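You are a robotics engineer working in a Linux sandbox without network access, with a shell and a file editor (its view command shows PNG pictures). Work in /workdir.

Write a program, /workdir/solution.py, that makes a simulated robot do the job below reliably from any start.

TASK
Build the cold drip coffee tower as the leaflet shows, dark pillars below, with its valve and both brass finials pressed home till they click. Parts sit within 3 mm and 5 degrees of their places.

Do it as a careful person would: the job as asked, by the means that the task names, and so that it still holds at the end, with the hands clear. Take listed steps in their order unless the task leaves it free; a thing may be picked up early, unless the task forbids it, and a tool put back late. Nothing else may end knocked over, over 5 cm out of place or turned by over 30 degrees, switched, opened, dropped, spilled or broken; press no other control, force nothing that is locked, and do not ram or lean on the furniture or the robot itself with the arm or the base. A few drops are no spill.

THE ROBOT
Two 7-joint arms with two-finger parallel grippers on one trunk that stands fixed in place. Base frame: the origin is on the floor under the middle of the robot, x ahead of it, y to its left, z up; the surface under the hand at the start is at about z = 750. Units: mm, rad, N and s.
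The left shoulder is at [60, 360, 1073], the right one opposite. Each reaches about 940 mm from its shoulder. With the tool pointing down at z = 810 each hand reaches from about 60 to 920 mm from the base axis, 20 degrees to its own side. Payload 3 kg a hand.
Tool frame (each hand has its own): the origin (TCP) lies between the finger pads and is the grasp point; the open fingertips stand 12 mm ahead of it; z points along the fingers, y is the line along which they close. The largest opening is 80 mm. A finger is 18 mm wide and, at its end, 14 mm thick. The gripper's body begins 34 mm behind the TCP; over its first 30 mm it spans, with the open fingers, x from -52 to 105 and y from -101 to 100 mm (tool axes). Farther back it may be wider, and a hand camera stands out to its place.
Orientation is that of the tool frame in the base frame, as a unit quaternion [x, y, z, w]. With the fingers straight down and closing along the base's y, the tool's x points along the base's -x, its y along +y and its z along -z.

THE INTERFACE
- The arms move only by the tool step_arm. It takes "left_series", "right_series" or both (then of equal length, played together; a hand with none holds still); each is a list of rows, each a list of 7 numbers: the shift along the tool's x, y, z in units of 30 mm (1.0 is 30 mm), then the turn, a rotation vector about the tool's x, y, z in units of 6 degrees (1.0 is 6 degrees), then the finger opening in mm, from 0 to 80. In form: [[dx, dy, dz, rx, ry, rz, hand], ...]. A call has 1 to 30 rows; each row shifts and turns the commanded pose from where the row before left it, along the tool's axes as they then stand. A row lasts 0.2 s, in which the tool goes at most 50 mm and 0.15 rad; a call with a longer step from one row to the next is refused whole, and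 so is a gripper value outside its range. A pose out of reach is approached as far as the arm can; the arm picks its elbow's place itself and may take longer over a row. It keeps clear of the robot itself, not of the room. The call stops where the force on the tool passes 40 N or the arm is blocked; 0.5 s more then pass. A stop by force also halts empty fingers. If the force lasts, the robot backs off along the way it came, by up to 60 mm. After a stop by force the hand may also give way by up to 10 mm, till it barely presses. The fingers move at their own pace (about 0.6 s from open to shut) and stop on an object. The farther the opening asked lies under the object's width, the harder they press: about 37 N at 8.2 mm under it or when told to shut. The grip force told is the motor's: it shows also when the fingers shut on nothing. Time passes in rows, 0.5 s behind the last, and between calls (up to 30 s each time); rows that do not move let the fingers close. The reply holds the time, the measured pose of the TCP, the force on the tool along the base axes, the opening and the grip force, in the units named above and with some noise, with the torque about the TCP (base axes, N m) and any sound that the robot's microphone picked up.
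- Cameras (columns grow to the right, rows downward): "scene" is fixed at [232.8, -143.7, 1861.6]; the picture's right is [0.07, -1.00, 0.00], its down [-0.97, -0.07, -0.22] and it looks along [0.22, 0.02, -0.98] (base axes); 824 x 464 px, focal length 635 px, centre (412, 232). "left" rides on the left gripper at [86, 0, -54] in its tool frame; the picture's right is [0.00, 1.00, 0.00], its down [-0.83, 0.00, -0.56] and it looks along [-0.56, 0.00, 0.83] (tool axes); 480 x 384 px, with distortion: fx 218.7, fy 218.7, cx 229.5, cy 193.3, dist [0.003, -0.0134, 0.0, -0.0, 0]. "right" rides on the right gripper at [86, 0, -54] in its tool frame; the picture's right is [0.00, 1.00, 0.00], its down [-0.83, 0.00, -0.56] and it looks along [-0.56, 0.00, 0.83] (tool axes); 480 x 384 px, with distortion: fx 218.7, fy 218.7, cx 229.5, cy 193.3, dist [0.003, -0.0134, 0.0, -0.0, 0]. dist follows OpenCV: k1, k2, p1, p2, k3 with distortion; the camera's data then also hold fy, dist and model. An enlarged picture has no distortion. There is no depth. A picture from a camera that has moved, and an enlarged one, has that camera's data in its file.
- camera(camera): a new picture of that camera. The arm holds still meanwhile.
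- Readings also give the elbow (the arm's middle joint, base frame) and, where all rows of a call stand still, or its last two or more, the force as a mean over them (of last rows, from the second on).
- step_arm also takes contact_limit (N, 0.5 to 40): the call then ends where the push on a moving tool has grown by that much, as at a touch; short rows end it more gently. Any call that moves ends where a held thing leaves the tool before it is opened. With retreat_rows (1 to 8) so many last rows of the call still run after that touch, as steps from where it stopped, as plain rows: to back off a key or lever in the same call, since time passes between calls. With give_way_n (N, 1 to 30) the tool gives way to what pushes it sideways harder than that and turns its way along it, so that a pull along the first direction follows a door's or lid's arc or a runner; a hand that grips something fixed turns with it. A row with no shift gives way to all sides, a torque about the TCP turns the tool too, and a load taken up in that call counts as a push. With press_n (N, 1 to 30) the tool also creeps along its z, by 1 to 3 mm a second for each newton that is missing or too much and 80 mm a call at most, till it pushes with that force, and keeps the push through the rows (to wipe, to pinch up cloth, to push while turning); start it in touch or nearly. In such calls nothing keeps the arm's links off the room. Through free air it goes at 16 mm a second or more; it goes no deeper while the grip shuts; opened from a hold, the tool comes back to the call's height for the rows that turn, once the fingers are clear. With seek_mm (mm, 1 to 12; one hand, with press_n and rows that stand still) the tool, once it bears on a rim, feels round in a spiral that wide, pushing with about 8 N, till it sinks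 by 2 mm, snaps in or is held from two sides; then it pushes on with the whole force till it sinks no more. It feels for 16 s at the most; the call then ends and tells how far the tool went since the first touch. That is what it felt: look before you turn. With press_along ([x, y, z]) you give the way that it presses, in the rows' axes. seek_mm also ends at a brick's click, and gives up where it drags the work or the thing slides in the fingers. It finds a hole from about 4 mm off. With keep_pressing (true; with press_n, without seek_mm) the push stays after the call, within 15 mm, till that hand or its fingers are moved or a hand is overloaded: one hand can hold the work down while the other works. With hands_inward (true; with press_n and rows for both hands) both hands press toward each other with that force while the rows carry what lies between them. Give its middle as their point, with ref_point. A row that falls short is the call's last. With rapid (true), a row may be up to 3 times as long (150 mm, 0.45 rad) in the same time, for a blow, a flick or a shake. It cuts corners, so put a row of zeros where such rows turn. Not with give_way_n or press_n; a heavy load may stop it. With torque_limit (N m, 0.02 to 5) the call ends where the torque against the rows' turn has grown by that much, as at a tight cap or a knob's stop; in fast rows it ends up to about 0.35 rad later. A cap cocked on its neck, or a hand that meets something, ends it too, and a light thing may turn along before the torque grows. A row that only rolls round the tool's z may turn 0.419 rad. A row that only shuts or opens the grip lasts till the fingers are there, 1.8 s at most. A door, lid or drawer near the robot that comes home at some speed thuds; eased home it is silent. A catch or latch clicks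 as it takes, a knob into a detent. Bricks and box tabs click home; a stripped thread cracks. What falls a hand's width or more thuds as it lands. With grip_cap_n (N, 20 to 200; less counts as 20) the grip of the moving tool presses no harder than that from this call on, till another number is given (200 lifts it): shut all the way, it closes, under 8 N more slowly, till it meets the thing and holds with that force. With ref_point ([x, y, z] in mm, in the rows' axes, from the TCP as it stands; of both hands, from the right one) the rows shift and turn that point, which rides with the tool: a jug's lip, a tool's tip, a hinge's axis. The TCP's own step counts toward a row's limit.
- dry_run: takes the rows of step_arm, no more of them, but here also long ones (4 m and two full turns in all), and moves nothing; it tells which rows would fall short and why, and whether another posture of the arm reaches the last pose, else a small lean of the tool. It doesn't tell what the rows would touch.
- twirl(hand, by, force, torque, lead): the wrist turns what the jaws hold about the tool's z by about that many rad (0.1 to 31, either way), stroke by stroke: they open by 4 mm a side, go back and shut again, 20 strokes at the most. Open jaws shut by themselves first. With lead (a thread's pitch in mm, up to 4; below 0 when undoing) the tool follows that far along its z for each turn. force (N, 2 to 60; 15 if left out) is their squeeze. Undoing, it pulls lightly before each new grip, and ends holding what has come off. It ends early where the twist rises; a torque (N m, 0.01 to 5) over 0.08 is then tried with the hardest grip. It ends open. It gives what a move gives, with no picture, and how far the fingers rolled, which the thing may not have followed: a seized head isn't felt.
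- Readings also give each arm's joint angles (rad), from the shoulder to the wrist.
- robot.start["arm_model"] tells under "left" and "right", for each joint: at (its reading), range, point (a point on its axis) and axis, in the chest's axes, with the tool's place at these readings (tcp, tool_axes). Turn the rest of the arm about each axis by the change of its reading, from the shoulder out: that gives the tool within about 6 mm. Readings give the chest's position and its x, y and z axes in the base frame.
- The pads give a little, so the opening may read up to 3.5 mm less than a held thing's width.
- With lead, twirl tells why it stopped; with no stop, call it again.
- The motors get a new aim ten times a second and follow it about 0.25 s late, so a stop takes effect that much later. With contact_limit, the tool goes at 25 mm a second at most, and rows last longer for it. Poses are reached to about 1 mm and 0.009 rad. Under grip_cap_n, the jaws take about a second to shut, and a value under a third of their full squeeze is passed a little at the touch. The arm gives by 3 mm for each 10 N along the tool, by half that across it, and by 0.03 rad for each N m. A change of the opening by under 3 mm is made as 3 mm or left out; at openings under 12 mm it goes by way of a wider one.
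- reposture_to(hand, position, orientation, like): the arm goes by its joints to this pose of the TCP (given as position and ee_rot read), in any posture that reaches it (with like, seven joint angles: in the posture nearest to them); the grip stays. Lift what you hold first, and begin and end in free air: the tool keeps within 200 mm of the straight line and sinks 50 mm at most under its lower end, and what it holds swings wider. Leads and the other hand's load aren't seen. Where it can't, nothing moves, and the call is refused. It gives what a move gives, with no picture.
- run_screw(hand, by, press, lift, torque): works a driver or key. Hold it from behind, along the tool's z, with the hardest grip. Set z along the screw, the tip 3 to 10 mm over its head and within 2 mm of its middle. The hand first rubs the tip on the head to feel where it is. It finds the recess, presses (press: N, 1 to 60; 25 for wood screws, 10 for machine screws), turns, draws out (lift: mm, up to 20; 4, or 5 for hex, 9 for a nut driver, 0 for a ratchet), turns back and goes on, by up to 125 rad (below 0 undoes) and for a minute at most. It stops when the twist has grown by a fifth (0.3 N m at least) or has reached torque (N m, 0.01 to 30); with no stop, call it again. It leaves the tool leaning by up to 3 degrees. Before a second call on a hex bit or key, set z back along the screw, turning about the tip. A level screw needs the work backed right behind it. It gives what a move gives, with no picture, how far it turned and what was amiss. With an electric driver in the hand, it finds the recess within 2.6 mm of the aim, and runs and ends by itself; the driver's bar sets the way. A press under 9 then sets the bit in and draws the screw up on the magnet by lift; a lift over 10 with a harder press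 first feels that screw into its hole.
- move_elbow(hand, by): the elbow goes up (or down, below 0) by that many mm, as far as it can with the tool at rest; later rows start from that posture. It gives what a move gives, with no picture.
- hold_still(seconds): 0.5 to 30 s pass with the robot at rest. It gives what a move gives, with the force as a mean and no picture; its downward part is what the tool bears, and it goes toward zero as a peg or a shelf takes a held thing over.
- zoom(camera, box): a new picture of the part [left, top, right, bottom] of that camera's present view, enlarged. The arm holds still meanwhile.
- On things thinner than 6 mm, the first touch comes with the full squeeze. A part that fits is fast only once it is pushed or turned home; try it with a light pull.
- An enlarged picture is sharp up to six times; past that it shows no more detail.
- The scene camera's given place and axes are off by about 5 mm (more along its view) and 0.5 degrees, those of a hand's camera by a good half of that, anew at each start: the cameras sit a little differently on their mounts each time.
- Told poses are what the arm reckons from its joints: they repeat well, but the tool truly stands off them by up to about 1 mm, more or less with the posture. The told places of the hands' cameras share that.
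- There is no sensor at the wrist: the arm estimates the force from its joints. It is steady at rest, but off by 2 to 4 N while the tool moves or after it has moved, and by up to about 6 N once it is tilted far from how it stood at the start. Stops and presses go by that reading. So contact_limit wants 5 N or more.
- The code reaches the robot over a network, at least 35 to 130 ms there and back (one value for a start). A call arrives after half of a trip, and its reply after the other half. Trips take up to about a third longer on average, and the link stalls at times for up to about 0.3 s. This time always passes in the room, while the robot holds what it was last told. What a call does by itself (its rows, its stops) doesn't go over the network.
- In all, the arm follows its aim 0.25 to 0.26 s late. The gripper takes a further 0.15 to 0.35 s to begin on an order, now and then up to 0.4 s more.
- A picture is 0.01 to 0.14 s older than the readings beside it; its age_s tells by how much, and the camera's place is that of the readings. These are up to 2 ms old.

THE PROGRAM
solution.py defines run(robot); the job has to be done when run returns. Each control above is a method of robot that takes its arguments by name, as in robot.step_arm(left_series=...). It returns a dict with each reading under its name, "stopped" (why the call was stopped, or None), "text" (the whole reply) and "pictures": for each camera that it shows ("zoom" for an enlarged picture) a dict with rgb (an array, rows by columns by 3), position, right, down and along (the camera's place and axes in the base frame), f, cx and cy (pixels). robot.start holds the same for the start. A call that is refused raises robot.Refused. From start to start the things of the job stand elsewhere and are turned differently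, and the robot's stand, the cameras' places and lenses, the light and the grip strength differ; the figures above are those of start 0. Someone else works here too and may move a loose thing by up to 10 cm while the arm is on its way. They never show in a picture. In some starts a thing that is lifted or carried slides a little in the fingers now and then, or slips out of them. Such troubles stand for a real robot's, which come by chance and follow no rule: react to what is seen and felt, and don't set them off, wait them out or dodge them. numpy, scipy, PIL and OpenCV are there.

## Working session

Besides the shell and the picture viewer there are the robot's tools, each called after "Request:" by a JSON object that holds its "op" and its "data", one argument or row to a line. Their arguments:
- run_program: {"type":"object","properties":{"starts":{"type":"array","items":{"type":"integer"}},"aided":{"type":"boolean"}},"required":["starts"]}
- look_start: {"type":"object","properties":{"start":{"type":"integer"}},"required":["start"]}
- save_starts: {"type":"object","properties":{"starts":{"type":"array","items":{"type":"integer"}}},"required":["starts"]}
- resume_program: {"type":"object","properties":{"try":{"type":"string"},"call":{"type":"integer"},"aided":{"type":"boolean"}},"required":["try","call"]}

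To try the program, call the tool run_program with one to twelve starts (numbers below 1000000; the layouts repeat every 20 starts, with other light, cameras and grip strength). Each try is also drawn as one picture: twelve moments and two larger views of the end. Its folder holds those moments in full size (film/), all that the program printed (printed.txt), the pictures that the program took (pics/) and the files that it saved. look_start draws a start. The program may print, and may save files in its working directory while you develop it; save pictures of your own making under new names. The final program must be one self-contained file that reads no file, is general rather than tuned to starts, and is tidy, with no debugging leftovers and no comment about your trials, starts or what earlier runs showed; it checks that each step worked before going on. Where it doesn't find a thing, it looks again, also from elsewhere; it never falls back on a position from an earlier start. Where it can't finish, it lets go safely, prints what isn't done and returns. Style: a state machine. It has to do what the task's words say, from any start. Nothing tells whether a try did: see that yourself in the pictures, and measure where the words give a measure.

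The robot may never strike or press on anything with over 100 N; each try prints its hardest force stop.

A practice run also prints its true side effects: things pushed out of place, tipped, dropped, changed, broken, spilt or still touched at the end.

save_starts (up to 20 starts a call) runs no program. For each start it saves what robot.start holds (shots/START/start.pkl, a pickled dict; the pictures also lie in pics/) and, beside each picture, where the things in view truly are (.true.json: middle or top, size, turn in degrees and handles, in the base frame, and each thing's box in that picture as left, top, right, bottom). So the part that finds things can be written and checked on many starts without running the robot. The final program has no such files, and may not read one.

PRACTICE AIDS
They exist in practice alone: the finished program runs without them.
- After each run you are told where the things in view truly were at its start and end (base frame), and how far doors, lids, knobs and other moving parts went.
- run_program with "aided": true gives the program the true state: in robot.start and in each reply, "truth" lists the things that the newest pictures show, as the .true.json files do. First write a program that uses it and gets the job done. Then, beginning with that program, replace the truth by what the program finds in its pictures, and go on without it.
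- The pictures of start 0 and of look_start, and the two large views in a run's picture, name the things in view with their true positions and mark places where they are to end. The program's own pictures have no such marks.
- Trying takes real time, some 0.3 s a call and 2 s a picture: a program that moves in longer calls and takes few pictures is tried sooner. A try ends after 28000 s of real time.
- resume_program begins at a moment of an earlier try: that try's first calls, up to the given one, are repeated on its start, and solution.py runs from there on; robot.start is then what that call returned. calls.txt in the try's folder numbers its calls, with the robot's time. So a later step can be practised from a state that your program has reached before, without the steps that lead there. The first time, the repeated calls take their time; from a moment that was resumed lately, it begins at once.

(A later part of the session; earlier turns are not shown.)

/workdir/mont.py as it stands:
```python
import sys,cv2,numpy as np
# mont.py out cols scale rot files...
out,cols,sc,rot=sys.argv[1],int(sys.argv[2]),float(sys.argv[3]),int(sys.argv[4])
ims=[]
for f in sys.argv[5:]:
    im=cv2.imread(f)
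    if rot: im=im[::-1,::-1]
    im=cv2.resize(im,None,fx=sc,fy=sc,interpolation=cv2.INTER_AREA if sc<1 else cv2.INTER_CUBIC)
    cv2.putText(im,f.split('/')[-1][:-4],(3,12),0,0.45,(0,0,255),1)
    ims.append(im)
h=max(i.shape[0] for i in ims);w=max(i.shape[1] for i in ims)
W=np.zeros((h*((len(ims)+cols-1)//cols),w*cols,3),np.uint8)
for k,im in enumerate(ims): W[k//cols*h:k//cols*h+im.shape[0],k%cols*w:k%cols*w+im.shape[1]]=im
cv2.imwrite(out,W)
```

Request:
{"op": "run_program", "data": {
  "starts": [52,48,44,25,27,30,33,34,36,38,39]
}}

```text
start 52: the program ran to its end; ended at 769 s after 498 calls; force stops 1, the hardest at 40 N; side effects: none; picture: runs/023_start52/film.png
truly, at the start (base frame, mm): drip tower foot middle [711.0, -49.0, 766.0], turned -104.0 degrees; tower deck middle [644.0, 325.0, 766.0], turned -87.0 degrees; tower deck middle [560.0, 320.0, 766.0], turned -87.0 degrees; long dark pillar middle [654.0, 209.0, 812.0], turned -87.0 degrees; long dark pillar middle [658.0, 145.0, 812.0], turned -87.0 degrees; short pale pillar middle [588.0, 205.0, 802.0], turned -87.0 degrees; short pale pillar middle [592.0, 142.0, 802.0], turned -87.0 degrees; white drip spreader middle [518.0, 141.0, 762.0], turned -87.0 degrees; glass carafe middle [635.0, -235.0, 786.0], turned -91.0 degrees; black drip catcher middle [531.0, -233.0, 762.0], turned -91.0 degrees; glass brew cylinder middle [634.0, -335.0, 782.0], turned -91.0 degrees; steel coffee filter middle [530.0, -333.0, 778.0], turned -91.0 degrees; glass water tank middle [632.0, -439.0, 785.0], turned -91.0 degrees; wooden tank cover middle [528.0, -437.0, 765.0], turned -91.0 degrees; brass finial middle [491.0, 366.0, 767.0], turned -87.0 degrees; brass finial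 middle [495.0, 304.0, 767.0], turned -87.0 degrees
truly, at the end (base frame, mm): drip tower foot middle [711.0, -49.0, 766.0], turned -104.0 degrees; tower deck middle [711.0, -50.0, 863.0], turned -104.0 degrees; tower deck middle [712.0, -49.0, 945.0], turned -104.0 degrees; long dark pillar middle [696.0, -110.0, 824.0], turned -90.0 degrees; long dark pillar middle [726.0, 11.0, 824.0], turned -57.0 degrees; short pale pillar middle [697.0, -109.0, 916.0], turned -90.0 degrees; short pale pillar middle [726.0, 11.0, 916.0], turned -59.0 degrees; white drip spreader middle [711.0, -50.0, 920.0], turned -53.0 degrees; glass carafe middle [711.0, -50.0, 798.0], turned -91.0 degrees; black drip catcher middle [711.0, -50.0, 831.0], turned -121.0 degrees; glass brew cylinder middle [711.0, -50.0, 882.0], turned -91.0 degrees; steel coffee filter middle [711.0, -50.0, 894.0], turned -71.0 degrees; glass water tank middle [712.0, -48.0, 967.0], turned -93.0 degrees; wooden tank cover middle [711.0, -48.0, 1002.0], turned -94.0 degrees; brass finial middle [697.0, -109.0, 963.0], turned -83.0 degrees; brass finial middle [726.0, 11.0, 963.0], turned -70.0 degrees
Step 8: the coffee filter does not go home.
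Step 8: the coffee filter does not go home.
Step 9: the drip spreader is not where it was.
Step 9: a move was stopped (stopped in row 12 (left hand): the force on the tool passed its limit at 40 N (the readings are from after the stop); the commanded pose is now the measured one).
Step 9: a move was stopped (stopped in row 2 (left hand): the force on the tool changed by as much as was asked; the commanded pose now lies on the row's line, as far along as the tool got).
Step 9: a move was stopped (stopped in row 6 (left hand): the force on the tool changed by as much as was asked; the commanded pose now lies on the row's line, as far along as the tool got).
Step 9: a move was stopped (stopped in row 2 (left hand): the force on the tool changed by as much as was asked; the commanded pose now lies on the row's line, as far along as the tool got).
Step 13: a move was stopped (the arm fell short).
The tower is built.

start 48: the program ran to its end; ended at 648 s after 447 calls; force stops 0; side effects: none; picture: runs/023_start48/film.png
truly, at the start (base frame, mm): drip tower foot middle [506.0, -1.0, 766.0], turned -112.0 degrees; tower deck middle [463.0, 378.0, 766.0], turned -90.0 degrees; tower deck middle [379.0, 378.0, 766.0], turned -90.0 degrees; long dark pillar middle [467.0, 262.0, 812.0], turned -90.0 degrees; long dark pillar middle [467.0, 198.0, 812.0], turned -90.0 degrees; short pale pillar middle [401.0, 262.0, 802.0], turned -90.0 degrees; short pale pillar middle [401.0, 198.0, 802.0], turned -90.0 degrees; white drip spreader middle [327.0, 202.0, 762.0], turned -90.0 degrees; glass carafe middle [434.0, -239.0, 786.0], turned -92.0 degrees; black drip catcher middle [330.0, -236.0, 762.0], turned -92.0 degrees; glass brew cylinder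 middle [431.0, -339.0, 782.0], turned -92.0 degrees; steel coffee filter middle [327.0, -336.0, 778.0], turned -92.0 degrees; glass water tank middle [428.0, -443.0, 785.0], turned -92.0 degrees; wooden tank cover middle [324.0, -440.0, 765.0], turned -92.0 degrees; brass finial middle [313.0, 428.0, 767.0], turned -90.0 degrees; brass finial middle [313.0, 366.0, 767.0], turned -90.0 degrees
truly, at the end (base frame, mm): drip tower foot middle [506.0, -1.0, 766.0], turned -112.0 degrees; tower deck middle [507.0, -2.0, 863.0], turned -112.0 degrees; tower deck middle [507.0, -2.0, 945.0], turned -112.0 degrees; long dark pillar middle [483.0, -59.0, 824.0], turned -93.0 degrees; long dark pillar middle [529.0, 56.0, 824.0], turned -63.0 degrees; short pale pillar middle [484.0, -59.0, 916.0], turned -88.0 degrees; short pale pillar middle [529.0, 56.0, 916.0], turned -55.0 degrees; white drip spreader middle [508.0, 0.0, 920.0], turned -135.0 degrees; glass carafe middle [506.0, -2.0, 798.0], turned -91.0 degrees; black drip catcher middle [506.0, -1.0, 831.0], turned -119.0 degrees; glass brew cylinder middle [507.0, -1.0, 882.0], turned -95.0 degrees; steel coffee filter middle [508.0, -1.0, 894.0], turned -92.0 degrees; glass water tank middle [508.0, -3.0, 967.0], turned -91.0 degrees; wooden tank cover middle [508.0, -2.0, 1002.0], turned -92.0 degrees; brass finial middle [484.0, -59.0, 963.0], turned -85.0 degrees; brass finial middle [529.0, 56.0, 963.0], turned -40.0 degrees
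The tower is built.

start 44: the program ran to its end; ended at 687 s after 469 calls; force stops 0; side effects: none; picture: runs/023_start44/film.png
truly, at the start (base frame, mm): drip tower foot middle [500.0, -95.0, 766.0], turned -90.0 degrees; tower deck middle [453.0, 280.0, 766.0], turned -91.0 degrees; tower deck middle [369.0, 282.0, 766.0], turned -91.0 degrees; long dark pillar middle [455.0, 164.0, 812.0], turned -91.0 degrees; long dark pillar middle [453.0, 100.0, 812.0], turned -91.0 degrees; short pale pillar middle [389.0, 165.0, 802.0], turned -91.0 degrees; short pale pillar middle [387.0, 101.0, 802.0], turned -91.0 degrees; white drip spreader middle [313.0, 107.0, 762.0], turned -91.0 degrees; glass carafe middle [440.0, -251.0, 786.0], turned -90.0 degrees; black drip catcher middle [336.0, -251.0, 762.0], turned -90.0 degrees; glass brew cylinder middle [440.0, -351.0, 782.0], turned -90.0 degrees; steel coffee filter middle [336.0, -351.0, 778.0], turned -90.0 degrees; glass water tank middle [440.0, -455.0, 785.0], turned -90.0 degrees; wooden tank cover middle [336.0, -455.0, 765.0], turned -90.0 degrees; brass finial middle [304.0, 333.0, 767.0], turned -91.0 degrees; brass finial middle [303.0, 271.0, 767.0], turned -91.0 degrees
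truly, at the end (base frame, mm): drip tower foot middle [500.0, -95.0, 766.0], turned -90.0 degrees; tower deck middle [500.0, -96.0, 863.0], turned -90.0 degrees; tower deck middle [501.0, -96.0, 945.0], turned -90.0 degrees; long dark pillar middle [500.0, -157.0, 824.0], turned -88.0 degrees; long dark pillar middle [500.0, -33.0, 824.0], turned -125.0 degrees; short pale pillar middle [500.0, -158.0, 916.0], turned -86.0 degrees; short pale pillar middle [500.0, -34.0, 916.0], turned -57.0 degrees; white drip spreader middle [502.0, -96.0, 920.0], turned -136.0 degrees; glass carafe middle [500.0, -96.0, 798.0], turned -90.0 degrees; black drip catcher middle [500.0, -96.0, 831.0], turned -117.0 degrees; glass brew cylinder middle [501.0, -95.0, 882.0], turned -90.0 degrees; steel coffee filter middle [501.0, -96.0, 894.0], turned -95.0 degrees; glass water tank middle [501.0, -97.0, 967.0], turned -90.0 degrees; wooden tank cover middle [501.0, -97.0, 1002.0], turned -93.0 degrees; brass finial middle [500.0, -158.0, 963.0], turned -92.0 degrees; brass finial middle [500.0, -34.0, 963.0], turned -63.0 degrees
Step 2: a move was stopped (stopped in row 5 (right hand): the held thing left the tool; the commanded pose is now the measured one).
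Step 2: the carafe slipped out of the fingers.
The tower is built.

start 25: the program ran to its end; ended at 1154 s after 1111 calls; force stops 0; side effects: none; picture: runs/023_start25/film.png
truly, at the start (base frame, mm): drip tower foot middle [663.0, 0.0, 766.0], turned -87.0 degrees; tower deck middle [594.0, 371.0, 766.0], turned -91.0 degrees; tower deck middle [510.0, 372.0, 766.0], turned -91.0 degrees; long dark pillar middle [596.0, 255.0, 812.0], turned -91.0 degrees; long dark pillar middle [594.0, 191.0, 812.0], turned -91.0 degrees; short pale pillar middle [530.0, 256.0, 802.0], turned -91.0 degrees; short pale pillar middle [528.0, 192.0, 802.0], turned -91.0 degrees; white drip spreader middle [455.0, 197.0, 762.0], turned -91.0 degrees; glass carafe middle [576.0, -212.0, 786.0], turned -89.0 degrees; black drip catcher middle [472.0, -214.0, 762.0], turned -89.0 degrees; glass brew cylinder middle [578.0, -311.0, 782.0], turned -89.0 degrees; steel coffee filter middle [474.0, -314.0, 778.0], turned -89.0 degrees; glass water tank middle [580.0, -415.0, 785.0], turned -89.0 degrees; wooden tank cover middle [476.0, -418.0, 765.0], turned -89.0 degrees; brass finial middle [445.0, 423.0, 767.0], turned -91.0 degrees; brass finial middle [444.0, 361.0, 767.0], turned -91.0 degrees
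truly, at the end (base frame, mm): drip tower foot middle [663.0, 0.0, 766.0], turned -87.0 degrees; tower deck middle [663.0, 0.0, 863.0], turned -87.0 degrees; tower deck middle [664.0, 0.0, 945.0], turned -87.0 degrees; long dark pillar middle [666.0, -62.0, 824.0], turned -90.0 degrees; long dark pillar middle [660.0, 62.0, 824.0], turned -124.0 degrees; short pale pillar middle [666.0, -62.0, 916.0], turned -90.0 degrees; short pale pillar middle [660.0, 62.0, 916.0], turned -122.0 degrees; white drip spreader middle [664.0, -1.0, 920.0], turned -135.0 degrees; glass carafe middle [663.0, 0.0, 798.0], turned -89.0 degrees; black drip catcher middle [663.0, 1.0, 831.0], turned -62.0 degrees; glass brew cylinder middle [664.0, -1.0, 882.0], turned -88.0 degrees; steel coffee filter middle [664.0, -1.0, 894.0], turned -91.0 degrees; glass water tank middle [664.0, 0.0, 967.0], turned -85.0 degrees; wooden tank cover middle [477.0, -421.0, 765.0], turned -88.0 degrees; brass finial middle [666.0, -62.0, 963.0], turned -87.0 degrees; brass finial middle [660.0, 62.0, 963.0], turned -115.0 degrees
Step 14: a move was stopped (the arm fell short).
Step 16: the valve is not where it was.
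Step 16: the valve is not where it was.
Step 16: the valve is not where it was.
Step 16: the valve is not where it was.
Step 16: the valve is not where it was.
Step 16: the valve is not where it was.
Step 16: the valve is not where it was.
Step 16: the valve is not where it was.
Step 16: the valve is not where it was.
Step 16: the valve is not where it was.
Not done: valve, tank cover.

start 27: the program ran to its end; ended at 1174 s after 1115 calls; force stops 0; side effects: none; picture: runs/023_start27/film.png
truly, at the start (base frame, mm): drip tower foot middle [600.0, 55.0, 766.0], turned -90.0 degrees; tower deck middle [551.0, 410.0, 766.0], turned -88.0 degrees; tower deck middle [467.0, 407.0, 766.0], turned -88.0 degrees; long dark pillar middle [559.0, 295.0, 812.0], turned -88.0 degrees; long dark pillar middle [562.0, 231.0, 812.0], turned -88.0 degrees; short pale pillar middle [493.0, 292.0, 802.0], turned -88.0 degrees; short pale pillar middle [496.0, 228.0, 802.0], turned -88.0 degrees; white drip spreader middle [422.0, 229.0, 762.0], turned -88.0 degrees; glass carafe middle [542.0, -153.0, 786.0], turned -93.0 degrees; black drip catcher middle [438.0, -147.0, 762.0], turned -93.0 degrees; glass brew cylinder middle [536.0, -253.0, 782.0], turned -93.0 degrees; steel coffee filter middle [432.0, -247.0, 778.0], turned -93.0 degrees; glass water tank middle [530.0, -357.0, 785.0], turned -93.0 degrees; wooden tank cover middle [426.0, -351.0, 765.0], turned -93.0 degrees; brass finial middle [399.0, 455.0, 767.0], turned -88.0 degrees; brass finial middle [402.0, 393.0, 767.0], turned -88.0 degrees
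truly, at the end (base frame, mm): drip tower foot middle [600.0, 55.0, 766.0], turned -90.0 degrees; tower deck middle [601.0, 55.0, 863.0], turned -90.0 degrees; tower deck middle [601.0, 54.0, 945.0], turned -90.0 degrees; long dark pillar middle [600.0, -7.0, 824.0], turned -88.0 degrees; long dark pillar middle [600.0, 117.0, 824.0], turned -61.0 degrees; short pale pillar middle [600.0, -7.0, 916.0], turned -90.0 degrees; short pale pillar middle [600.0, 117.0, 916.0], turned -54.0 degrees; white drip spreader middle [601.0, 56.0, 920.0], turned -135.0 degrees; glass carafe middle [600.0, 55.0, 798.0], turned -96.0 degrees; black drip catcher middle [600.0, 55.0, 831.0], turned -121.0 degrees; glass brew cylinder middle [601.0, 55.0, 882.0], turned -90.0 degrees; steel coffee filter middle [601.0, 55.0, 894.0], turned -75.0 degrees; wooden tank cover middle [429.0, -358.0, 765.0], turned -94.0 degrees; brass finial middle [600.0, -7.0, 963.0], turned -84.0 degrees; brass finial middle [600.0, 117.0, 963.0], turned -69.0 degrees; brass drip valve middle [422.0, 291.0, 797.0], turned -87.0 degrees
Step 8: the coffee filter does not go home.
Step 8: the coffee filter does not go home.
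Step 14: a move was stopped (the arm fell short).
Step 16: the valve is not where it was.
Step 16: the valve is not where it was.
Step 16: the valve is not where it was.
Step 16: the valve is not where it was.
Step 16: the valve is not where it was.
Step 16: the valve is not where it was.
Step 16: the valve is not where it was.
Step 16: the valve is not where it was.
Step 16: the valve is not where it was.
Step 16: the valve is not where it was.
Not done: valve, tank cover.

start 30: the program ran to its end; ended at 628 s after 429 calls; force stops 0; side effects: none; picture: runs/023_start30/film.png
truly, at the start (base frame, mm): drip tower foot middle [658.0, -1.0, 766.0], turned -95.0 degrees; tower deck middle [606.0, 368.0, 766.0], turned -91.0 degrees; tower deck middle [522.0, 369.0, 766.0], turned -91.0 degrees; long dark pillar middle [608.0, 252.0, 812.0], turned -91.0 degrees; long dark pillar middle [607.0, 188.0, 812.0], turned -91.0 degrees; short pale pillar middle [542.0, 253.0, 802.0], turned -91.0 degrees; short pale pillar middle [541.0, 189.0, 802.0], turned -91.0 degrees; white drip spreader middle [467.0, 194.0, 762.0], turned -91.0 degrees; glass carafe middle [575.0, -242.0, 786.0], turned -88.0 degrees; black drip catcher middle [471.0, -246.0, 762.0], turned -88.0 degrees; glass brew cylinder middle [579.0, -341.0, 782.0], turned -88.0 degrees; steel coffee filter middle [475.0, -346.0, 778.0], turned -88.0 degrees; glass water tank middle [583.0, -445.0, 785.0], turned -88.0 degrees; wooden tank cover middle [479.0, -450.0, 765.0], turned -88.0 degrees; brass finial middle [457.0, 420.0, 767.0], turned -91.0 degrees; brass finial middle [456.0, 358.0, 767.0], turned -91.0 degrees
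truly, at the end (base frame, mm): drip tower foot middle [658.0, -1.0, 766.0], turned -95.0 degrees; tower deck middle [658.0, -2.0, 863.0], turned -95.0 degrees; tower deck middle [658.0, -2.0, 945.0], turned -95.0 degrees; long dark pillar middle [652.0, -63.0, 824.0], turned -88.0 degrees; long dark pillar middle [664.0, 60.0, 824.0], turned -61.0 degrees; short pale pillar middle [652.0, -64.0, 916.0], turned -88.0 degrees; short pale pillar middle [664.0, 60.0, 916.0], turned -61.0 degrees; white drip spreader middle [658.0, -2.0, 920.0], turned -139.0 degrees; glass carafe middle [658.0, -1.0, 798.0], turned -91.0 degrees; black drip catcher middle [658.0, -1.0, 831.0], turned -55.0 degrees; glass brew cylinder middle [658.0, -2.0, 882.0], turned -88.0 degrees; steel coffee filter middle [658.0, -1.0, 894.0], turned -87.0 degrees; glass water tank middle [659.0, -3.0, 967.0], turned -90.0 degrees; wooden tank cover middle [659.0, -3.0, 1002.0], turned -88.0 degrees; brass finial middle [652.0, -64.0, 963.0], turned -94.0 degrees; brass finial middle [664.0, 60.0, 963.0], turned -117.0 degrees
The tower is built.

start 33: the program ran to its end; ended at 644 s after 430 calls; force stops 0; side effects: none; picture: runs/023_start33/film.png
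truly, at the start (base frame, mm): drip tower foot middle [550.0, 5.0, 766.0], turned -90.0 degrees; tower deck middle [506.0, 341.0, 766.0], turned -94.0 degrees; tower deck middle [422.0, 346.0, 766.0], turned -94.0 degrees; long dark pillar middle [502.0, 225.0, 812.0], turned -94.0 degrees; long dark pillar middle [499.0, 161.0, 812.0], turned -94.0 degrees; short pale pillar middle [437.0, 229.0, 802.0], turned -94.0 degrees; short pale pillar middle [433.0, 165.0, 802.0], turned -94.0 degrees; white drip spreader middle [359.0, 174.0, 762.0], turned -94.0 degrees; glass carafe middle [497.0, -200.0, 786.0], turned -90.0 degrees; black drip catcher middle [393.0, -200.0, 762.0], turned -90.0 degrees; glass brew cylinder middle [497.0, -300.0, 782.0], turned -90.0 degrees; steel coffee filter middle [393.0, -300.0, 778.0], turned -90.0 degrees; glass water tank middle [497.0, -404.0, 785.0], turned -90.0 degrees; wooden tank cover middle [393.0, -404.0, 765.0], turned -90.0 degrees; brass finial middle [359.0, 400.0, 767.0], turned -94.0 degrees; brass finial middle [355.0, 339.0, 767.0], turned -94.0 degrees
truly, at the end (base frame, mm): drip tower foot middle [550.0, 5.0, 766.0], turned -90.0 degrees; tower deck middle [550.0, 5.0, 863.0], turned -90.0 degrees; tower deck middle [551.0, 5.0, 945.0], turned -90.0 degrees; long dark pillar middle [550.0, -57.0, 824.0], turned -96.0 degrees; long dark pillar middle [550.0, 67.0, 824.0], turned -123.0 degrees; short pale pillar middle [550.0, -57.0, 916.0], turned -96.0 degrees; short pale pillar middle [550.0, 67.0, 916.0], turned -127.0 degrees; white drip spreader middle [550.0, 6.0, 920.0], turned -135.0 degrees; glass carafe middle [550.0, 6.0, 798.0], turned -90.0 degrees; black drip catcher middle [551.0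, 6.0, 831.0], turned -117.0 degrees; glass brew cylinder middle [550.0, 6.0, 882.0], turned -87.0 degrees; steel coffee filter middle [550.0, 6.0, 894.0], turned -90.0 degrees; glass water tank middle [551.0, 5.0, 967.0], turned -90.0 degrees; wooden tank cover middle [551.0, 5.0, 1002.0], turned -87.0 degrees; brass finial middle [550.0, -57.0, 963.0], turned -96.0 degrees; brass finial middle [550.0, 67.0, 963.0], turned -63.0 degrees
The tower is built.

start 34: the program ran to its end; ended at 637 s after 437 calls; force stops 0; side effects: none; picture: runs/023_start34/film.png
truly, at the start (base frame, mm): drip tower foot middle [645.0, 4.0, 766.0], turned -93.0 degrees; tower deck middle [596.0, 351.0, 766.0], turned -86.0 degrees; tower deck middle [512.0, 346.0, 766.0], turned -86.0 degrees; long dark pillar middle [608.0, 236.0, 812.0], turned -86.0 degrees; long dark pillar middle [612.0, 172.0, 812.0], turned -86.0 degrees; short pale pillar middle [542.0, 231.0, 802.0], turned -86.0 degrees; short pale pillar middle [546.0, 167.0, 802.0], turned -86.0 degrees; white drip spreader middle [472.0, 167.0, 762.0], turned -86.0 degrees; glass carafe middle [585.0, -200.0, 786.0], turned -91.0 degrees; black drip catcher middle [481.0, -197.0, 762.0], turned -91.0 degrees; glass brew cylinder middle [583.0, -300.0, 782.0], turned -91.0 degrees; steel coffee filter middle [479.0, -297.0, 778.0], turned -91.0 degrees; glass water tank middle [580.0, -404.0, 785.0], turned -91.0 degrees; wooden tank cover middle [476.0, -401.0, 765.0], turned -91.0 degrees; brass finial middle [443.0, 391.0, 767.0], turned -86.0 degrees; brass finial middle [447.0, 329.0, 767.0], turned -86.0 degrees
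truly, at the end (base frame, mm): drip tower foot middle [645.0, 4.0, 766.0], turned -93.0 degrees; tower deck middle [645.0, 3.0, 863.0], turned -93.0 degrees; tower deck middle [646.0, 3.0, 945.0], turned -93.0 degrees; long dark pillar middle [642.0, -58.0, 824.0], turned -89.0 degrees; long dark pillar middle [649.0, 65.0, 824.0], turned -56.0 degrees; short pale pillar middle [642.0, -59.0, 916.0], turned -84.0 degrees; short pale pillar middle [649.0, 65.0, 916.0], turned -52.0 degrees; white drip spreader middle [645.0, 3.0, 920.0], turned -128.0 degrees; glass carafe middle [646.0, 3.0, 798.0], turned -92.0 degrees; black drip catcher middle [646.0, 4.0, 831.0], turned -118.0 degrees; glass brew cylinder middle [645.0, 3.0, 882.0], turned -95.0 degrees; steel coffee filter middle [645.0, 3.0, 894.0], turned -94.0 degrees; glass water tank middle [647.0, 3.0, 967.0], turned -94.0 degrees; wooden tank cover middle [648.0, 4.0, 1002.0], turned -92.0 degrees; brass finial middle [642.0, -59.0, 963.0], turned -89.0 degrees; brass finial middle [649.0, 65.0, 963.0], turned -70.0 degrees
Step 14: a move was stopped (the arm fell short).
Step 16: a move was stopped (the arm fell short).
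The tower is built.

start 36: the program ran to its end; ended at 705 s after 461 calls; force stops 0; side effects: none; picture: runs/023_start36/film.png
truly, at the start (base frame, mm): drip tower foot middle [550.0, 5.0, 766.0], turned -90.0 degrees; tower deck middle [507.0, 413.0, 766.0], turned -92.0 degrees; tower deck middle [423.0, 416.0, 766.0], turned -92.0 degrees; long dark pillar middle [506.0, 297.0, 812.0], turned -92.0 degrees; long dark pillar middle [504.0, 233.0, 812.0], turned -92.0 degrees; short pale pillar middle [440.0, 300.0, 802.0], turned -92.0 degrees; short pale pillar middle [438.0, 236.0, 802.0], turned -92.0 degrees; white drip spreader middle [364.0, 242.0, 762.0], turned -92.0 degrees; glass carafe middle [489.0, -235.0, 786.0], turned -91.0 degrees; black drip catcher middle [385.0, -233.0, 762.0], turned -91.0 degrees; glass brew cylinder middle [487.0, -335.0, 782.0], turned -91.0 degrees; steel coffee filter middle [383.0, -333.0, 778.0], turned -91.0 degrees; glass water tank middle [485.0, -439.0, 785.0], turned -91.0 degrees; wooden tank cover middle [381.0, -436.0, 765.0], turned -91.0 degrees; brass finial middle [358.0, 469.0, 767.0], turned -92.0 degrees; brass finial middle [356.0, 407.0, 767.0], turned -92.0 degrees
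truly, at the end (base frame, mm): drip tower foot middle [550.0, 5.0, 766.0], turned -90.0 degrees; tower deck middle [550.0, 4.0, 863.0], turned -90.0 degrees; tower deck middle [550.0, 4.0, 945.0], turned -90.0 degrees; long dark pillar middle [550.0, -57.0, 824.0], turned -89.0 degrees; long dark pillar middle [550.0, 67.0, 824.0], turned -125.0 degrees; short pale pillar middle [550.0, -58.0, 916.0], turned -92.0 degrees; short pale pillar middle [550.0, 67.0, 916.0], turned -126.0 degrees; white drip spreader middle [550.0, 5.0, 920.0], turned -139.0 degrees; glass carafe middle [550.0, 4.0, 798.0], turned -94.0 degrees; black drip catcher middle [550.0, 4.0, 831.0], turned -112.0 degrees; glass brew cylinder middle [550.0, 4.0, 882.0], turned -87.0 degrees; steel coffee filter middle [550.0, 5.0, 894.0], turned -103.0 degrees; glass water tank middle [551.0, 4.0, 967.0], turned -91.0 degrees; wooden tank cover middle [550.0, 3.0, 1002.0], turned -88.0 degrees; brass finial middle [550.0, -58.0, 963.0], turned -90.0 degrees; brass finial middle [550.0, 67.0, 963.0], turned -115.0 degrees
Step 7: the brew cylinder is not where it was.
The tower is built.

start 38: the program ran to its end; ended at 814 s after 559 calls; force stops 1, the hardest at 40 N; side effects: none; picture: runs/023_start38/film.png
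truly, at the start (base frame, mm): drip tower foot middle [601.0, 100.0, 766.0], turned -96.0 degrees; tower deck middle [550.0, 480.0, 766.0], turned -92.0 degrees; tower deck middle [466.0, 483.0, 766.0], turned -92.0 degrees; long dark pillar middle [550.0, 364.0, 812.0], turned -92.0 degrees; long dark pillar middle [548.0, 300.0, 812.0], turned -92.0 degrees; short pale pillar middle [484.0, 366.0, 802.0], turned -92.0 degrees; short pale pillar middle [482.0, 302.0, 802.0], turned -92.0 degrees; white drip spreader middle [408.0, 309.0, 762.0], turned -92.0 degrees; glass carafe middle [529.0, -81.0, 786.0], turned -90.0 degrees; black drip catcher middle [425.0, -80.0, 762.0], turned -90.0 degrees; glass brew cylinder middle [528.0, -181.0, 782.0], turned -90.0 degrees; steel coffee filter middle [424.0, -180.0, 778.0], turned -90.0 degrees; glass water tank middle [527.0, -285.0, 785.0], turned -90.0 degrees; wooden tank cover middle [423.0, -284.0, 765.0], turned -90.0 degrees; brass finial middle [402.0, 535.0, 767.0], turned -92.0 degrees; brass finial middle [400.0, 473.0, 767.0], turned -92.0 degrees
truly, at the end (base frame, mm): drip tower foot middle [601.0, 100.0, 766.0], turned -96.0 degrees; tower deck middle [601.0, 100.0, 863.0], turned -97.0 degrees; tower deck middle [601.0, 100.0, 945.0], turned -97.0 degrees; long dark pillar middle [594.0, 38.0, 824.0], turned -95.0 degrees; long dark pillar middle [608.0, 161.0, 824.0], turned -125.0 degrees; short pale pillar middle [594.0, 38.0, 916.0], turned -87.0 degrees; short pale pillar middle [608.0, 161.0, 916.0], turned -117.0 degrees; white drip spreader middle [601.0, 101.0, 920.0], turned -136.0 degrees; glass carafe middle [600.0, 100.0, 798.0], turned -112.0 degrees; black drip catcher middle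 [601.0, 100.0, 831.0], turned -64.0 degrees; glass brew cylinder middle [601.0, 100.0, 882.0], turned -90.0 degrees; steel coffee filter middle [601.0, 101.0, 894.0], turned -91.0 degrees; glass water tank middle [602.0, 100.0, 967.0], turned -90.0 degrees; wooden tank cover middle [602.0, 101.0, 1002.0], turned -80.0 degrees; brass finial middle [594.0, 38.0, 963.0], turned -94.0 degrees; brass finial middle [608.0, 161.0, 963.0], turned -151.0 degrees
Step 2: a move was stopped (stopped in row 5 (right hand): the held thing left the tool; the commanded pose is now the measured one).
Step 2: the carafe slipped out of the fingers.
Step 13: a move was stopped (stopped in row 1 (left hand): the held thing left the tool; the commanded pose is now the measured one).
Step 13: the finial slipped out of the fingers.
Step 13: the finial is not where it was.
Step 13: a move was stopped (stopped in row 13 (left hand): the force on the tool passed its limit at 40 N (the readings are from after the stop); the commanded pose is now the measured one).
Step 13: the finial is not where it was.
Step 13: the finial is not where it was.
Step 13: the finial is not where it was.
Step 13: the finial is not where it was.
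Step 13: the finial is not where it was.
The tower is built.

start 39: the program ran to its end; ended at 647 s after 449 calls; force stops 6, the hardest at 40 N; side effects: none; picture: runs/023_start39/film.png
truly, at the start (base frame, mm): drip tower foot middle [496.0, -99.0, 766.0], turned -86.0 degrees; tower deck middle [463.0, 278.0, 766.0], turned -90.0 degrees; tower deck middle [379.0, 278.0, 766.0], turned -90.0 degrees; long dark pillar middle [467.0, 162.0, 812.0], turned -90.0 degrees; long dark pillar middle [467.0, 98.0, 812.0], turned -90.0 degrees; short pale pillar middle [401.0, 162.0, 802.0], turned -90.0 degrees; short pale pillar middle [401.0, 98.0, 802.0], turned -90.0 degrees; white drip spreader middle [327.0, 102.0, 762.0], turned -90.0 degrees; glass carafe middle [444.0, -263.0, 786.0], turned -89.0 degrees; black drip catcher middle [340.0, -264.0, 762.0], turned -89.0 degrees; glass brew cylinder middle [445.0, -362.0, 782.0], turned -89.0 degrees; steel coffee filter middle [341.0, -364.0, 778.0], turned -89.0 degrees; glass water tank middle [446.0, -466.0, 785.0], turned -89.0 degrees; wooden tank cover middle [342.0, -468.0, 765.0], turned -89.0 degrees; brass finial middle [313.0, 328.0, 767.0], turned -90.0 degrees; brass finial middle [313.0, 266.0, 767.0], turned -90.0 degrees
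truly, at the end (base frame, mm): drip tower foot middle [496.0, -99.0, 766.0], turned -86.0 degrees; tower deck middle [496.0, -99.0, 863.0], turned -86.0 degrees; tower deck middle [496.0, -100.0, 945.0], turned -86.0 degrees; long dark pillar middle [501.0, -161.0, 824.0], turned -90.0 degrees; long dark pillar middle [491.0, -38.0, 824.0], turned -63.0 degrees; short pale pillar middle [501.0, -161.0, 916.0], turned -86.0 degrees; short pale pillar middle [491.0, -38.0, 916.0], turned -122.0 degrees; white drip spreader middle [496.0, -100.0, 920.0], turned -135.0 degrees; glass carafe middle [496.0, -99.0, 798.0], turned -88.0 degrees; black drip catcher middle [496.0, -99.0, 831.0], turned -116.0 degrees; glass brew cylinder middle [497.0, -100.0, 882.0], turned -86.0 degrees; steel coffee filter middle [496.0, -100.0, 894.0], turned -90.0 degrees; glass water tank middle [446.0, -466.0, 785.0], turned -89.0 degrees; wooden tank cover middle [342.0, -468.0, 765.0], turned -89.0 degrees; brass finial middle [354.0, 316.0, 764.0], turned 123.0 degrees; brass finial middle [491.0, -38.0, 964.0], turned -63.0 degrees
Step 14: a move was stopped (stopped in row 4 (left hand): the held thing left the tool; the commanded pose is now the measured one).
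Step 14: the finial slipped out of the fingers.
Step 14: the finial is not where it was.
Step 14: a move was stopped (stopped in row 19 (left hand): the force on the tool passed its limit at 40 N (the readings are from after the stop); the commanded pose is now the measured one).
Step 14: a move was stopped (stopped in row 11 (left hand): the force on the tool passed its limit at 40 N (the readings are from after the stop); the commanded pose is now the measured one).
Step 14: a move was stopped (stopped in row 14 (left hand): the force on the tool passed its limit at 40 N (the readings are from after the stop); the commanded pose is now the measured one).
Step 14: a move was stopped (stopped in row 16 (left hand): the force on the tool passed its limit at 40 N (the readings are from after the stop); the commanded pose is now the measured one).
Step 14: a move was stopped (stopped in row 18 (left hand): the force on the tool passed its limit at 40 N (the readings are from after the stop); the commanded pose is now the measured one).
Step 14: a move was stopped (the arm fell short).
Step 14: a move was stopped (stopped in row 23 (left hand): the force on the tool passed its limit at 40 N (the readings are from after the stop); the commanded pose is now the measured one).
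Not done: finial, water tank, valve, tank cover.
```

```bash
cd /workdir
for s in 25 27; do grep -A7 "== valve" runs/023_start$s/log.txt | head -16 | cut -c1-200; done; grep -h STRAYED runs/023_*/log.txt | cut -c1-200; R=runs/023_start25; Q=runs/023_start27; f() { grep -A1 "== valve" $1/log.txt | grep hover | head -3 | sed 's/\[\([0-9]*\)\].*/\1/' | while read n; do echo $1/o$n.jpg; done; }; python mont.py v/a.png 3 1 0 $(f $R) $(f $Q)
```

```text
[413] == valve left 0.00 0.00 0.00
[416] hover 0.51 [ 0.53 -1.3  -0.97] 0.54 [ 2.59 -1.46 -4.67] 0.31
[417] SETBACK the valve is not where it was
[491]   found valve 0.77 [464.84 255.6  754.  ]
[491] == valve left 0.00 0.00 0.00
[493] hover 0.49 [-6.91  4.54 -0.75] 0.55 [-5.9   4.12 -3.33] 0.79
[494] SETBACK the valve is not where it was
[568]   found valve 0.73 [464.38 255.71 754.  ]
[568] == valve left 0.00 0.00 0.00
[570] hover 0.46 [-6.5   4.37 -0.81] 0.53 [-5.1   3.49 -3.51] 1.14
[571] SETBACK the valve is not where it was
[645]   found valve 0.73 [464.68 255.72 754.  ]
[645] == valve left 0.00 0.00 0.00
[647] hover 0.51 [-6.44  4.41 -0.73] 0.55 [-3.85  4.37 -4.56] 0.71
[648] SETBACK the valve is not where it was
[722]   found valve 0.77 [464.53 255.97 754.  ]
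[417] == valve left 0.00 0.00 0.00
[420] hover 0.49 [ 0.27 -0.96 -0.79] 0.54 [ 1.5  -1.14 -2.08] 0.74
[421] SETBACK the valve is not where it was
[495]   found valve 0.74 [426.26 286.96 754.  ]
[495] == valve left 0.00 0.00 0.00
[497] hover 0.48 [-5.75  4.88 -0.75] 0.54 [-3.99  4.64 -3.54] 0.79
[498] SETBACK the valve is not where it was
[572]   found valve 0.72 [425.73 287.25 754.  ]
[572] == valve left 0.00 0.00 0.00
[574] hover 0.47 [-5.43  4.61 -0.7 ] 0.59 [-2.9   1.38 15.31] 3.50
[575] SETBACK the valve is not where it was
[649]   found valve 0.74 [425.98 287.38 754.  ]
[649] == valve left 0.00 0.00 0.00
[651] hover 0.48 [-5.61  4.53 -0.8 ] 0.57 [-3.32  1.32 15.7 ] 3.43
[652] SETBACK the valve is not where it was
[726]   found valve 0.72 [424.86 288.21 754.  ]
[387]    STRAYED [1.23 0.72 9.28] [-0.01  0.01  0.  ] [-0.5  0.7  0.1] [666.3 -62.1 976.9]
[391]    STRAYED [0.76 1.91 8.79] [ 0.    0.01 -0.  ] [-0.8 -2.7 -0.5] [ 598.7   -6.1 1002.4]
[355]    STRAYED [1.93 0.65 9.19] [-0.    0.01  0.  ] [-0.6  0.8 -1.6] [639.6 -57.9 977. ]
[408]    STRAYED [1.96 1.08 9.58] [-0.    0.01 -0.  ] [-0.4  0.2 -1.1] [ 646.3    4.  1029.1]
[446]    STRAYED [-1.18  1.76 -9.3 ] [-0.01 -0.   -0.  ] [-1.4  1.  19.7] [705.3 198.2 854.3]
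[396]    STRAYED [ 1.48  0.01 10.8 ] [ 0.    0.02 -0.  ] [ 0.3 -1.1 -1.8] [723.6  11.6 975.1]
```

View /workdir/v/a.png

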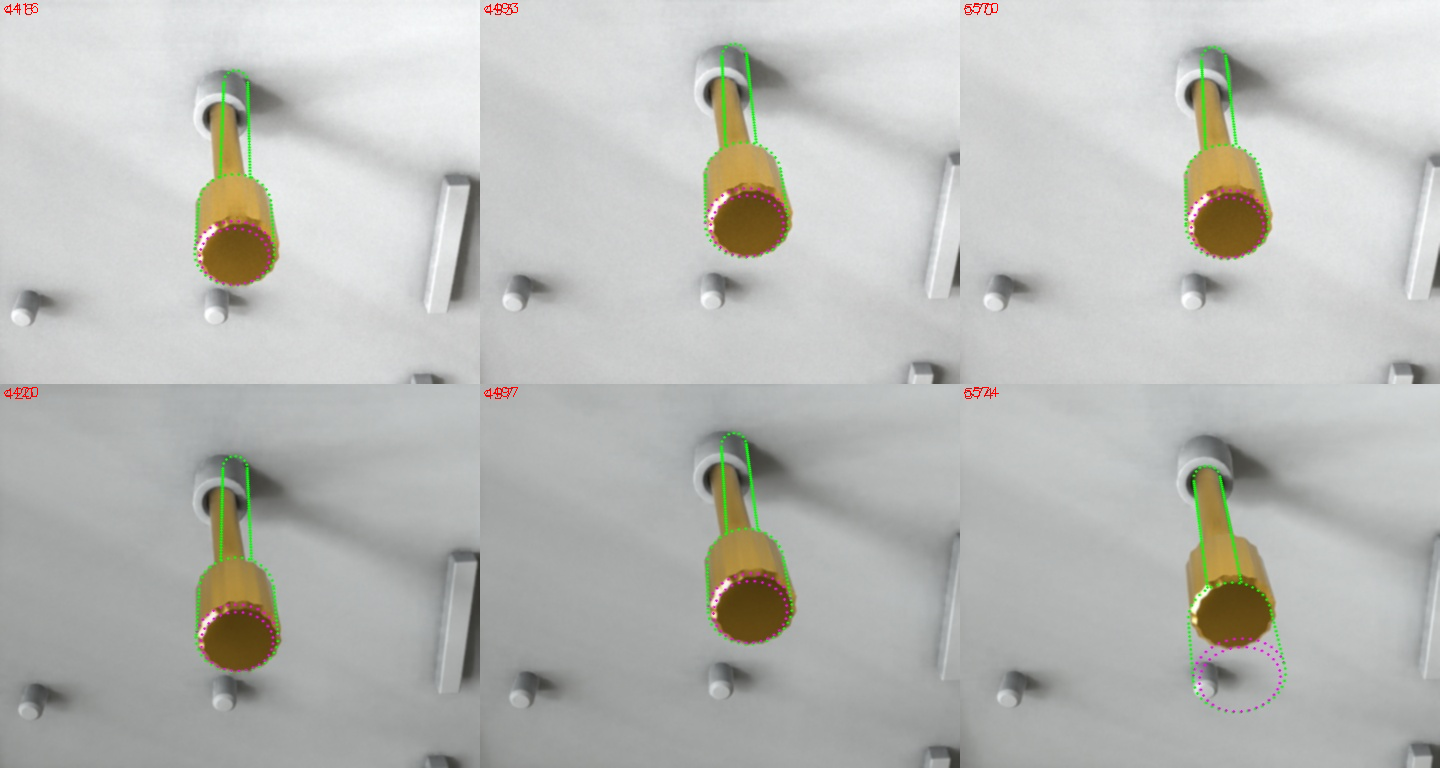

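```bash
cd /workdir; for s in 38 39; do grep -B2 -A32 "finial slipped" runs/023_start$s/log.txt | grep -v "SETBACK a move" | cut -c1-190 | sed 's/; the commanded pose.* \[\[/ [[/; s/(the readings are from after the stop)//; s/  */ /g'; echo; done; ls runs/023_start39/pan* runs/023_start38/pan* | tr '\n' ' '
```

```text
[333] TEXT stopped in row 1 (left hand): the held thing left the tool [[401.9, 468.5, 806.5]]
[335] SETBACK the finial slipped out of the fingers
[345] found finial 0.90 [409.67 468.5 754. ]
[345] == finial left 30.00 0.00 -0.00
[347] hover 0.97 [-2.78 -3.53 -0.54] 0.97 [-2.78 -3.53 -0.54] 0.01
[349] both 0.49 [ 0.11 0.07 -0.22] 0.49 [ 0.18 0.09 -0.33] 0.09
[350] SETBACK the finial is not where it was
[360] found finial 0.83 [453.14 384.72 754. ]
[360] == finial left -30.00 10.00 -0.00
[361] TEXT stopped in row 13 (left hand): the force on the tool passed its limit at 40 N [[453.1, 383.9,
[362] == finial left 60.00 10.00 0.00
[364] hover 0.65 [-5.87 1.44 -0.33] 0.67 [-5.49 1.88 -1.15] 0.61
[366] both 0.53 [0.03 0.07 0. ] 0.53 [0.08 0.14 0.21] 1.07
[367] SETBACK the finial is not where it was
[377] found finial 0.82 [452.66 385.68 754. ]
[377] == finial left 60.00 10.00 -0.00
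[379] hover 0.64 [-5.54 0.46 -0.29] 0.65 [-5.31 0.83 -0.96] 0.39
[381] both 0.51 [ 0.07 -0.06 0.26] 0.52 [ 0.08 -0.11 1.01] 1.82
[382] SETBACK the finial is not where it was
[392] found finial 0.85 [452.67 385.97 754. ]
[392] == finial left 60.00 10.00 0.00
[394] hover 0.64 [-5.41 0.13 -0.37] 0.66 [-5.03 0.59 -1.24] 0.65
[396] both 0.51 [0.03 0.09 0.05] 0.53 [0.02 0.04 0.82] 1.82
[397] SETBACK the finial is not where it was
[407] found finial 0.83 [452.65 386.1 754. ]
[407] == finial left 60.00 10.00 0.00
[409] hover 0.65 [-5.36 0.12 -0.24] 0.64 [-5.21 0.31 -0.33] 0.90
[411] both 0.53 [ 0.01 -0.08 0.28] 0.53 [-0.1 -0.25 1.18] 1.50
[412] SETBACK the finial is not where it was
[422] found finial 0.83 [452.95 386.01 754. ]
[422] == finial left 60.00 10.00 0.00
[424] hover 0.65 [-5.77 0.16 -0.32] 0.64 [-5.49 0.54 -0.9 ] 0.78
[426] both 0.54 [ 0.06 -0.02 0.01] 0.54 [ 0.06 -0.03 0.27] 0.73

[356] TEXT stopped in row 4 (left hand): the held thing left the tool [[317.7, 321.1, 911.7]]
[358] SETBACK the finial slipped out of the fingers
[400] found finial 0.69 [353.62 315.02 754. ]
[400] == finial left -0.00 10.00 0.00
[402] hover 0.53 [-2.13 2.41 0.4 ] 0.57 [ 3.81 2.83 -10.11] 3.45
[403] SETBACK the finial is not where it was
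[434] found finial 0.71 [703.22 197.79 754. ]
[434] == finial left -0.00 0.00 0.00
[436] TEXT stopped in row 19 (left hand): the force on the tool passed its limit at 40 N [[705.4, 197.1,
[437] == finial left -15.00 0.00 0.00
[438] TEXT stopped in row 11 (left hand): the force on the tool passed its limit at 40 N [[703.0, 197.6,
[439] == finial left 15.00 0.00 0.00
[440] TEXT stopped in row 14 (left hand): the force on the tool passed its limit at 40 N [[704.1, 197.5,
[441] == finial left -30.00 0.00 -0.00
[442] TEXT stopped in row 16 (left hand): the force on the tool passed its limit at 40 N [[704.4, 198.7,
[443] == finial left 30.00 0.00 0.00
[444] TEXT stopped in row 18 (left hand): the force on the tool passed its limit at 40 N [[703.5, 198.7,
[445] == finial left -45.00 0.00 -0.00
[446] STRAYED [-1.18 1.76 -9.3 ] [-0.01 -0. -0. ] [-1.4 1. 19.7] [705.3 198.2 854.3]
[447] == finial left 45.00 0.00 0.00
[448] TEXT stopped in row 23 (left hand): the force on the tool passed its limit at 40 N [[702.3, 197.1,

runs/023_start38/pan011.jpg runs/023_start38/pan047.jpg runs/023_start38/pan058.jpg runs/023_start38/pan079.jpg runs/023_start38/pan345.jpg runs/023_start38/pan360.jpg runs/023_start38/pan377.jpg runs/023_start38/pan392.jpg runs/023_start38/pan407.jpg runs/023_start38/pan422.jpg runs/023_start38/pan437.jpg runs/023_start39/pan011.jpg runs/023_start39/pan045.jpg runs/023_start39/pan056.jpg runs/023_start39/pan067.jpg runs/023_start39/pan078.jpg runs/023_start39/pan368.jpg runs/023_start39/pan378.jpg runs/023_start39/pan389.jpg runs/023_start39/pan400.jpg runs/023_start39/pan413.jpg runs/023_start39/pan423.jpg runs/023_start39/pan434.jpg 
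```

```bash
cd /workdir; grep -A44 -m1 "== coffee filter" runs/023_start52/log.txt | cut -c1-170 | sed 's/  */ /g'; echo ...; grep -A22 -m1 "== drip spreader" runs/023_start52/log.txt | grep -v "SETBACK a move" | cut -c1-250 | sed 's/; the commanded pose.* \[\[/ [[/; s/(the readings are from after the stop)//; s/  */ /g'; echo; grep -A14 -m1 "== coffee filter" runs/023_start27/log.txt | cut -c1-170 | sed 's/  */ /g'
```

```text
[183] == coffee filter right 0.00 0.00 0.00
[185] hover 0.85 [-0.73 -0.06 -0.73] 0.85 [-0.73 -0.06 -0.73] 0.24
[187] both 0.86 [0.23 0.11 0.06] 0.85 [0.45 0.14 0.03] 0.84
[189] low 0.85 [ 0.11 -0.2 0.13] err [ 0.59 -0.56 -4.75]
[190] width 40.90 42 [0.8 1.3 0. ]
[193] held 0.88 [ 0.21 -0.15 0.19] [-0.09 0.1 -0. ] 40.90
[194] board 0.90 [ 0.42 0.08 -0.13] 0.01
[195] guide 0.84 [-0.56 -0.04 0. ] [ 0.25 -0.25 0. ]
[199] rim [0. 0.] [ 0.12 -0.33 34.79] [0. 1.9 0.1] 
[200] at 3 [0.22 0.07 3.19] [0.6 0.9 3.4] 
[201] at -3 [0.72 0.27 3.19] [0.2 1.4 2.2] STOP
[203] pressed 10 [0.52 0.57 3.29] [0.4 1.6 6.5] False
[203] SETBACK the coffee filter does not go home
[206] held 0.88 [-0.01 -0.07 0.25] [-0.04 0.04 0. ] 40.90
[207] board 0.89 [-0.02 0.31 0.08] -0.05
[208] guide 0.86 [-0.39 -0.15 0.01] [-0.14 -0.39 0.01]
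[212] rim [0. 0.] [-0. -0.11 34.27] [0.4 1.5 0.5] 
[213] at 3 [-0.5 0.09 2.77] [2.2 1.5 2.9] 
[214] at -3 [-0. -0.01 2.77] [2.1 1.2 1.8] STOP
[216] pressed 10 [0.1 0.28 2.97] [-0.1 0.7 6.7] False
[216] SETBACK the coffee filter does not go home
[221] == coffee filter right -15.00 0.00 0.00
[223] hover 0.86 [ 1.24 -0.84 -0.38] 0.86 [ 1.24 -0.84 -0.38] 0.70
[225] both 0.85 [-0.04 -0.25 0.29] 0.85 [ 0.16 -0.34 0.25] 1.04
[227] low 0.87 [ 0.23 -0.09 0.07] err [ 0.1 0.08 -0.46]
[228] width 40.30 42 [ 0. 1.6 -0.4]
[231] held 0.87 [ 0.12 -0.26 0.83] [ 0.1 0.35 -0. ] 40.30
[232] board 0.93 [ 0.18 0.05 -0.06] -0.01
[233] guide 0.86 [-0.54 -0.01 -0.01] [-0.68 -0.4 0.01]
[237] rim [0. 0.] [-0.14 0.07 35.48] [0.1 1.7 1.1] 
[238] at 3 [-0.44 0.27 3.08] [0.7 1.1 0.4] 
[239] at -3 [0.26 0.57 0.18] [-0.7 0.7 5.7] 
[243] check 0.87 [ 0.8 0.25 -0.55] 0.76
[243] == drip spreader left 45.00 0.00 0.00
[246] hover 0.86 [-1.2 1.87 -0.21] 0.86 [-1.2 1.87 -0.21] 0.03
[248] both 0.44 [ 0.03 0.03 -0.06] 0.44 [ 0.09 0.15 -0.19] 0.36
[249] SETBACK the drip spreader is not where it was
[259] found drip spreader 0.91 [523.08 171.84 754. ]
[259] == drip spreader left 0.00 0.00 -0.00
[260] TEXT stopped in row 12 (left hand): the force on the tool passed its limit at 40 N (the readings are from after the stop); the commanded pose is now the measured
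[260] SETBACK a move was stopped (stopped in row 12 (left hand): the force on the tool passed its limit at 40 N (the readings are from after the stop); the commanded pose
[261] == drip spreader left 15.00 0.00 -0.00
[263] hover 0.81 [-1.86 0.21 -0.16] 0.81 [-1.86 0.21 -0.16] 0.04
[264] SETBACK a move was stopped (stopped in row 2 (left hand): the force on the tool changed by as much as was asked; the commanded pose now lies on the row's line, as f
[265] == drip spreader left -15.00 0.00 -0.00
...
[243] == drip spreader left 45.00 0.00 0.00
[246] hover 0.86 [-1.2 1.87 -0.21] 0.86 [-1.2 1.87 -0.21] 0.03
[248] both 0.44 [ 0.03 0.03 -0.06] 0.44 [ 0.09 0.15 -0.19] 0.36
[249] SETBACK the drip spreader is not where it was
[259] found drip spreader 0.91 [523.08 171.84 754. ]
[259] == drip spreader left 0.00 0.00 -0.00
[260] TEXT stopped in row 12 (left hand): the force on the tool passed its limit at 40 N [[524.6, 172.0, 852.2]]
[261] == drip spreader left 15.00 0.00 -0.00
[263] hover 0.81 [-1.86 0.21 -0.16] 0.81 [-1.86 0.21 -0.16] 0.04
[265] == drip spreader left -15.00 0.00 -0.00
[267] hover 0.84 [-1.99 0.28 -0.17] 0.84 [-1.99 0.28 -0.17] 0.04
[269] == drip spreader left 30.00 0.00 -0.00
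[271] hover 0.80 [-1.86 0.27 -0.15] 0.80 [-1.86 0.27 -0.15] 0.03
[273] == drip spreader left -30.00 0.00 -0.00
[275] hover 0.86 [-1.92 0.11 -0.06] 0.86 [-1.92 0.11 -0.06] 0.04
[277] both 0.86 [-0.2 0.04 0.47] 0.86 [-0.32 0.1 0.58] 0.32
[279] low 0.70 [ 0.22 -0.38 -0.14] err [-0.61 0.14 0.29]
[280] width 40.60 42 [-0.9 1.2 -0.8]
[283] held 0.85 [0.01 0.17 0.63] [ 0.01 -0.26 0. ] 40.60

[189] == coffee filter right 0.00 0.00 -0.00
[191] hover 0.88 [ 3.69 -7.25 -1.4 ] 0.88 [ 3.69 -7.25 -1.4 ] 0.23
[193] both 0.86 [0.21 0.05 0.02] 0.85 [ 0.59 0.2 -0.05] 0.83
[195] low 0.86 [ 0.25 0.26 -0.02] err [ 0.98 0.61 -2.78]
[196] width 40.60 42 [ 0. -0.2 1.4]
[199] held 0.89 [0.05 0.43 0.09] [-0.01 0.33 0. ] 40.60
[200] board 0.87 [-0.12 -0.1 0.17] -0.22
[201] guide 0.86 [0.02 0.08 0.02] [0.21 0.8 0.02]
[205] rim [0. 0.] [-0.04 0.09 34.98] [-1.2 -0.4 0.5] 
[206] at 3 [0.06 0.09 2.88] [-0.3 0.1 1.6] 
[207] at -3 [0.56 0.49 2.98] [-0.8 0.4 1.5] STOP
[209] pressed 10 [0.36 0.59 2.87] [-1. -0.3 6.2] False
[209] SETBACK the coffee filter does not go home
[212] held 0.88 [ 0.13 0.41 -0.08] [-0.05 0.15 0. ] 40.60
[213] board 0.88 [-0.06 0.55 -0.17] 0.20
```

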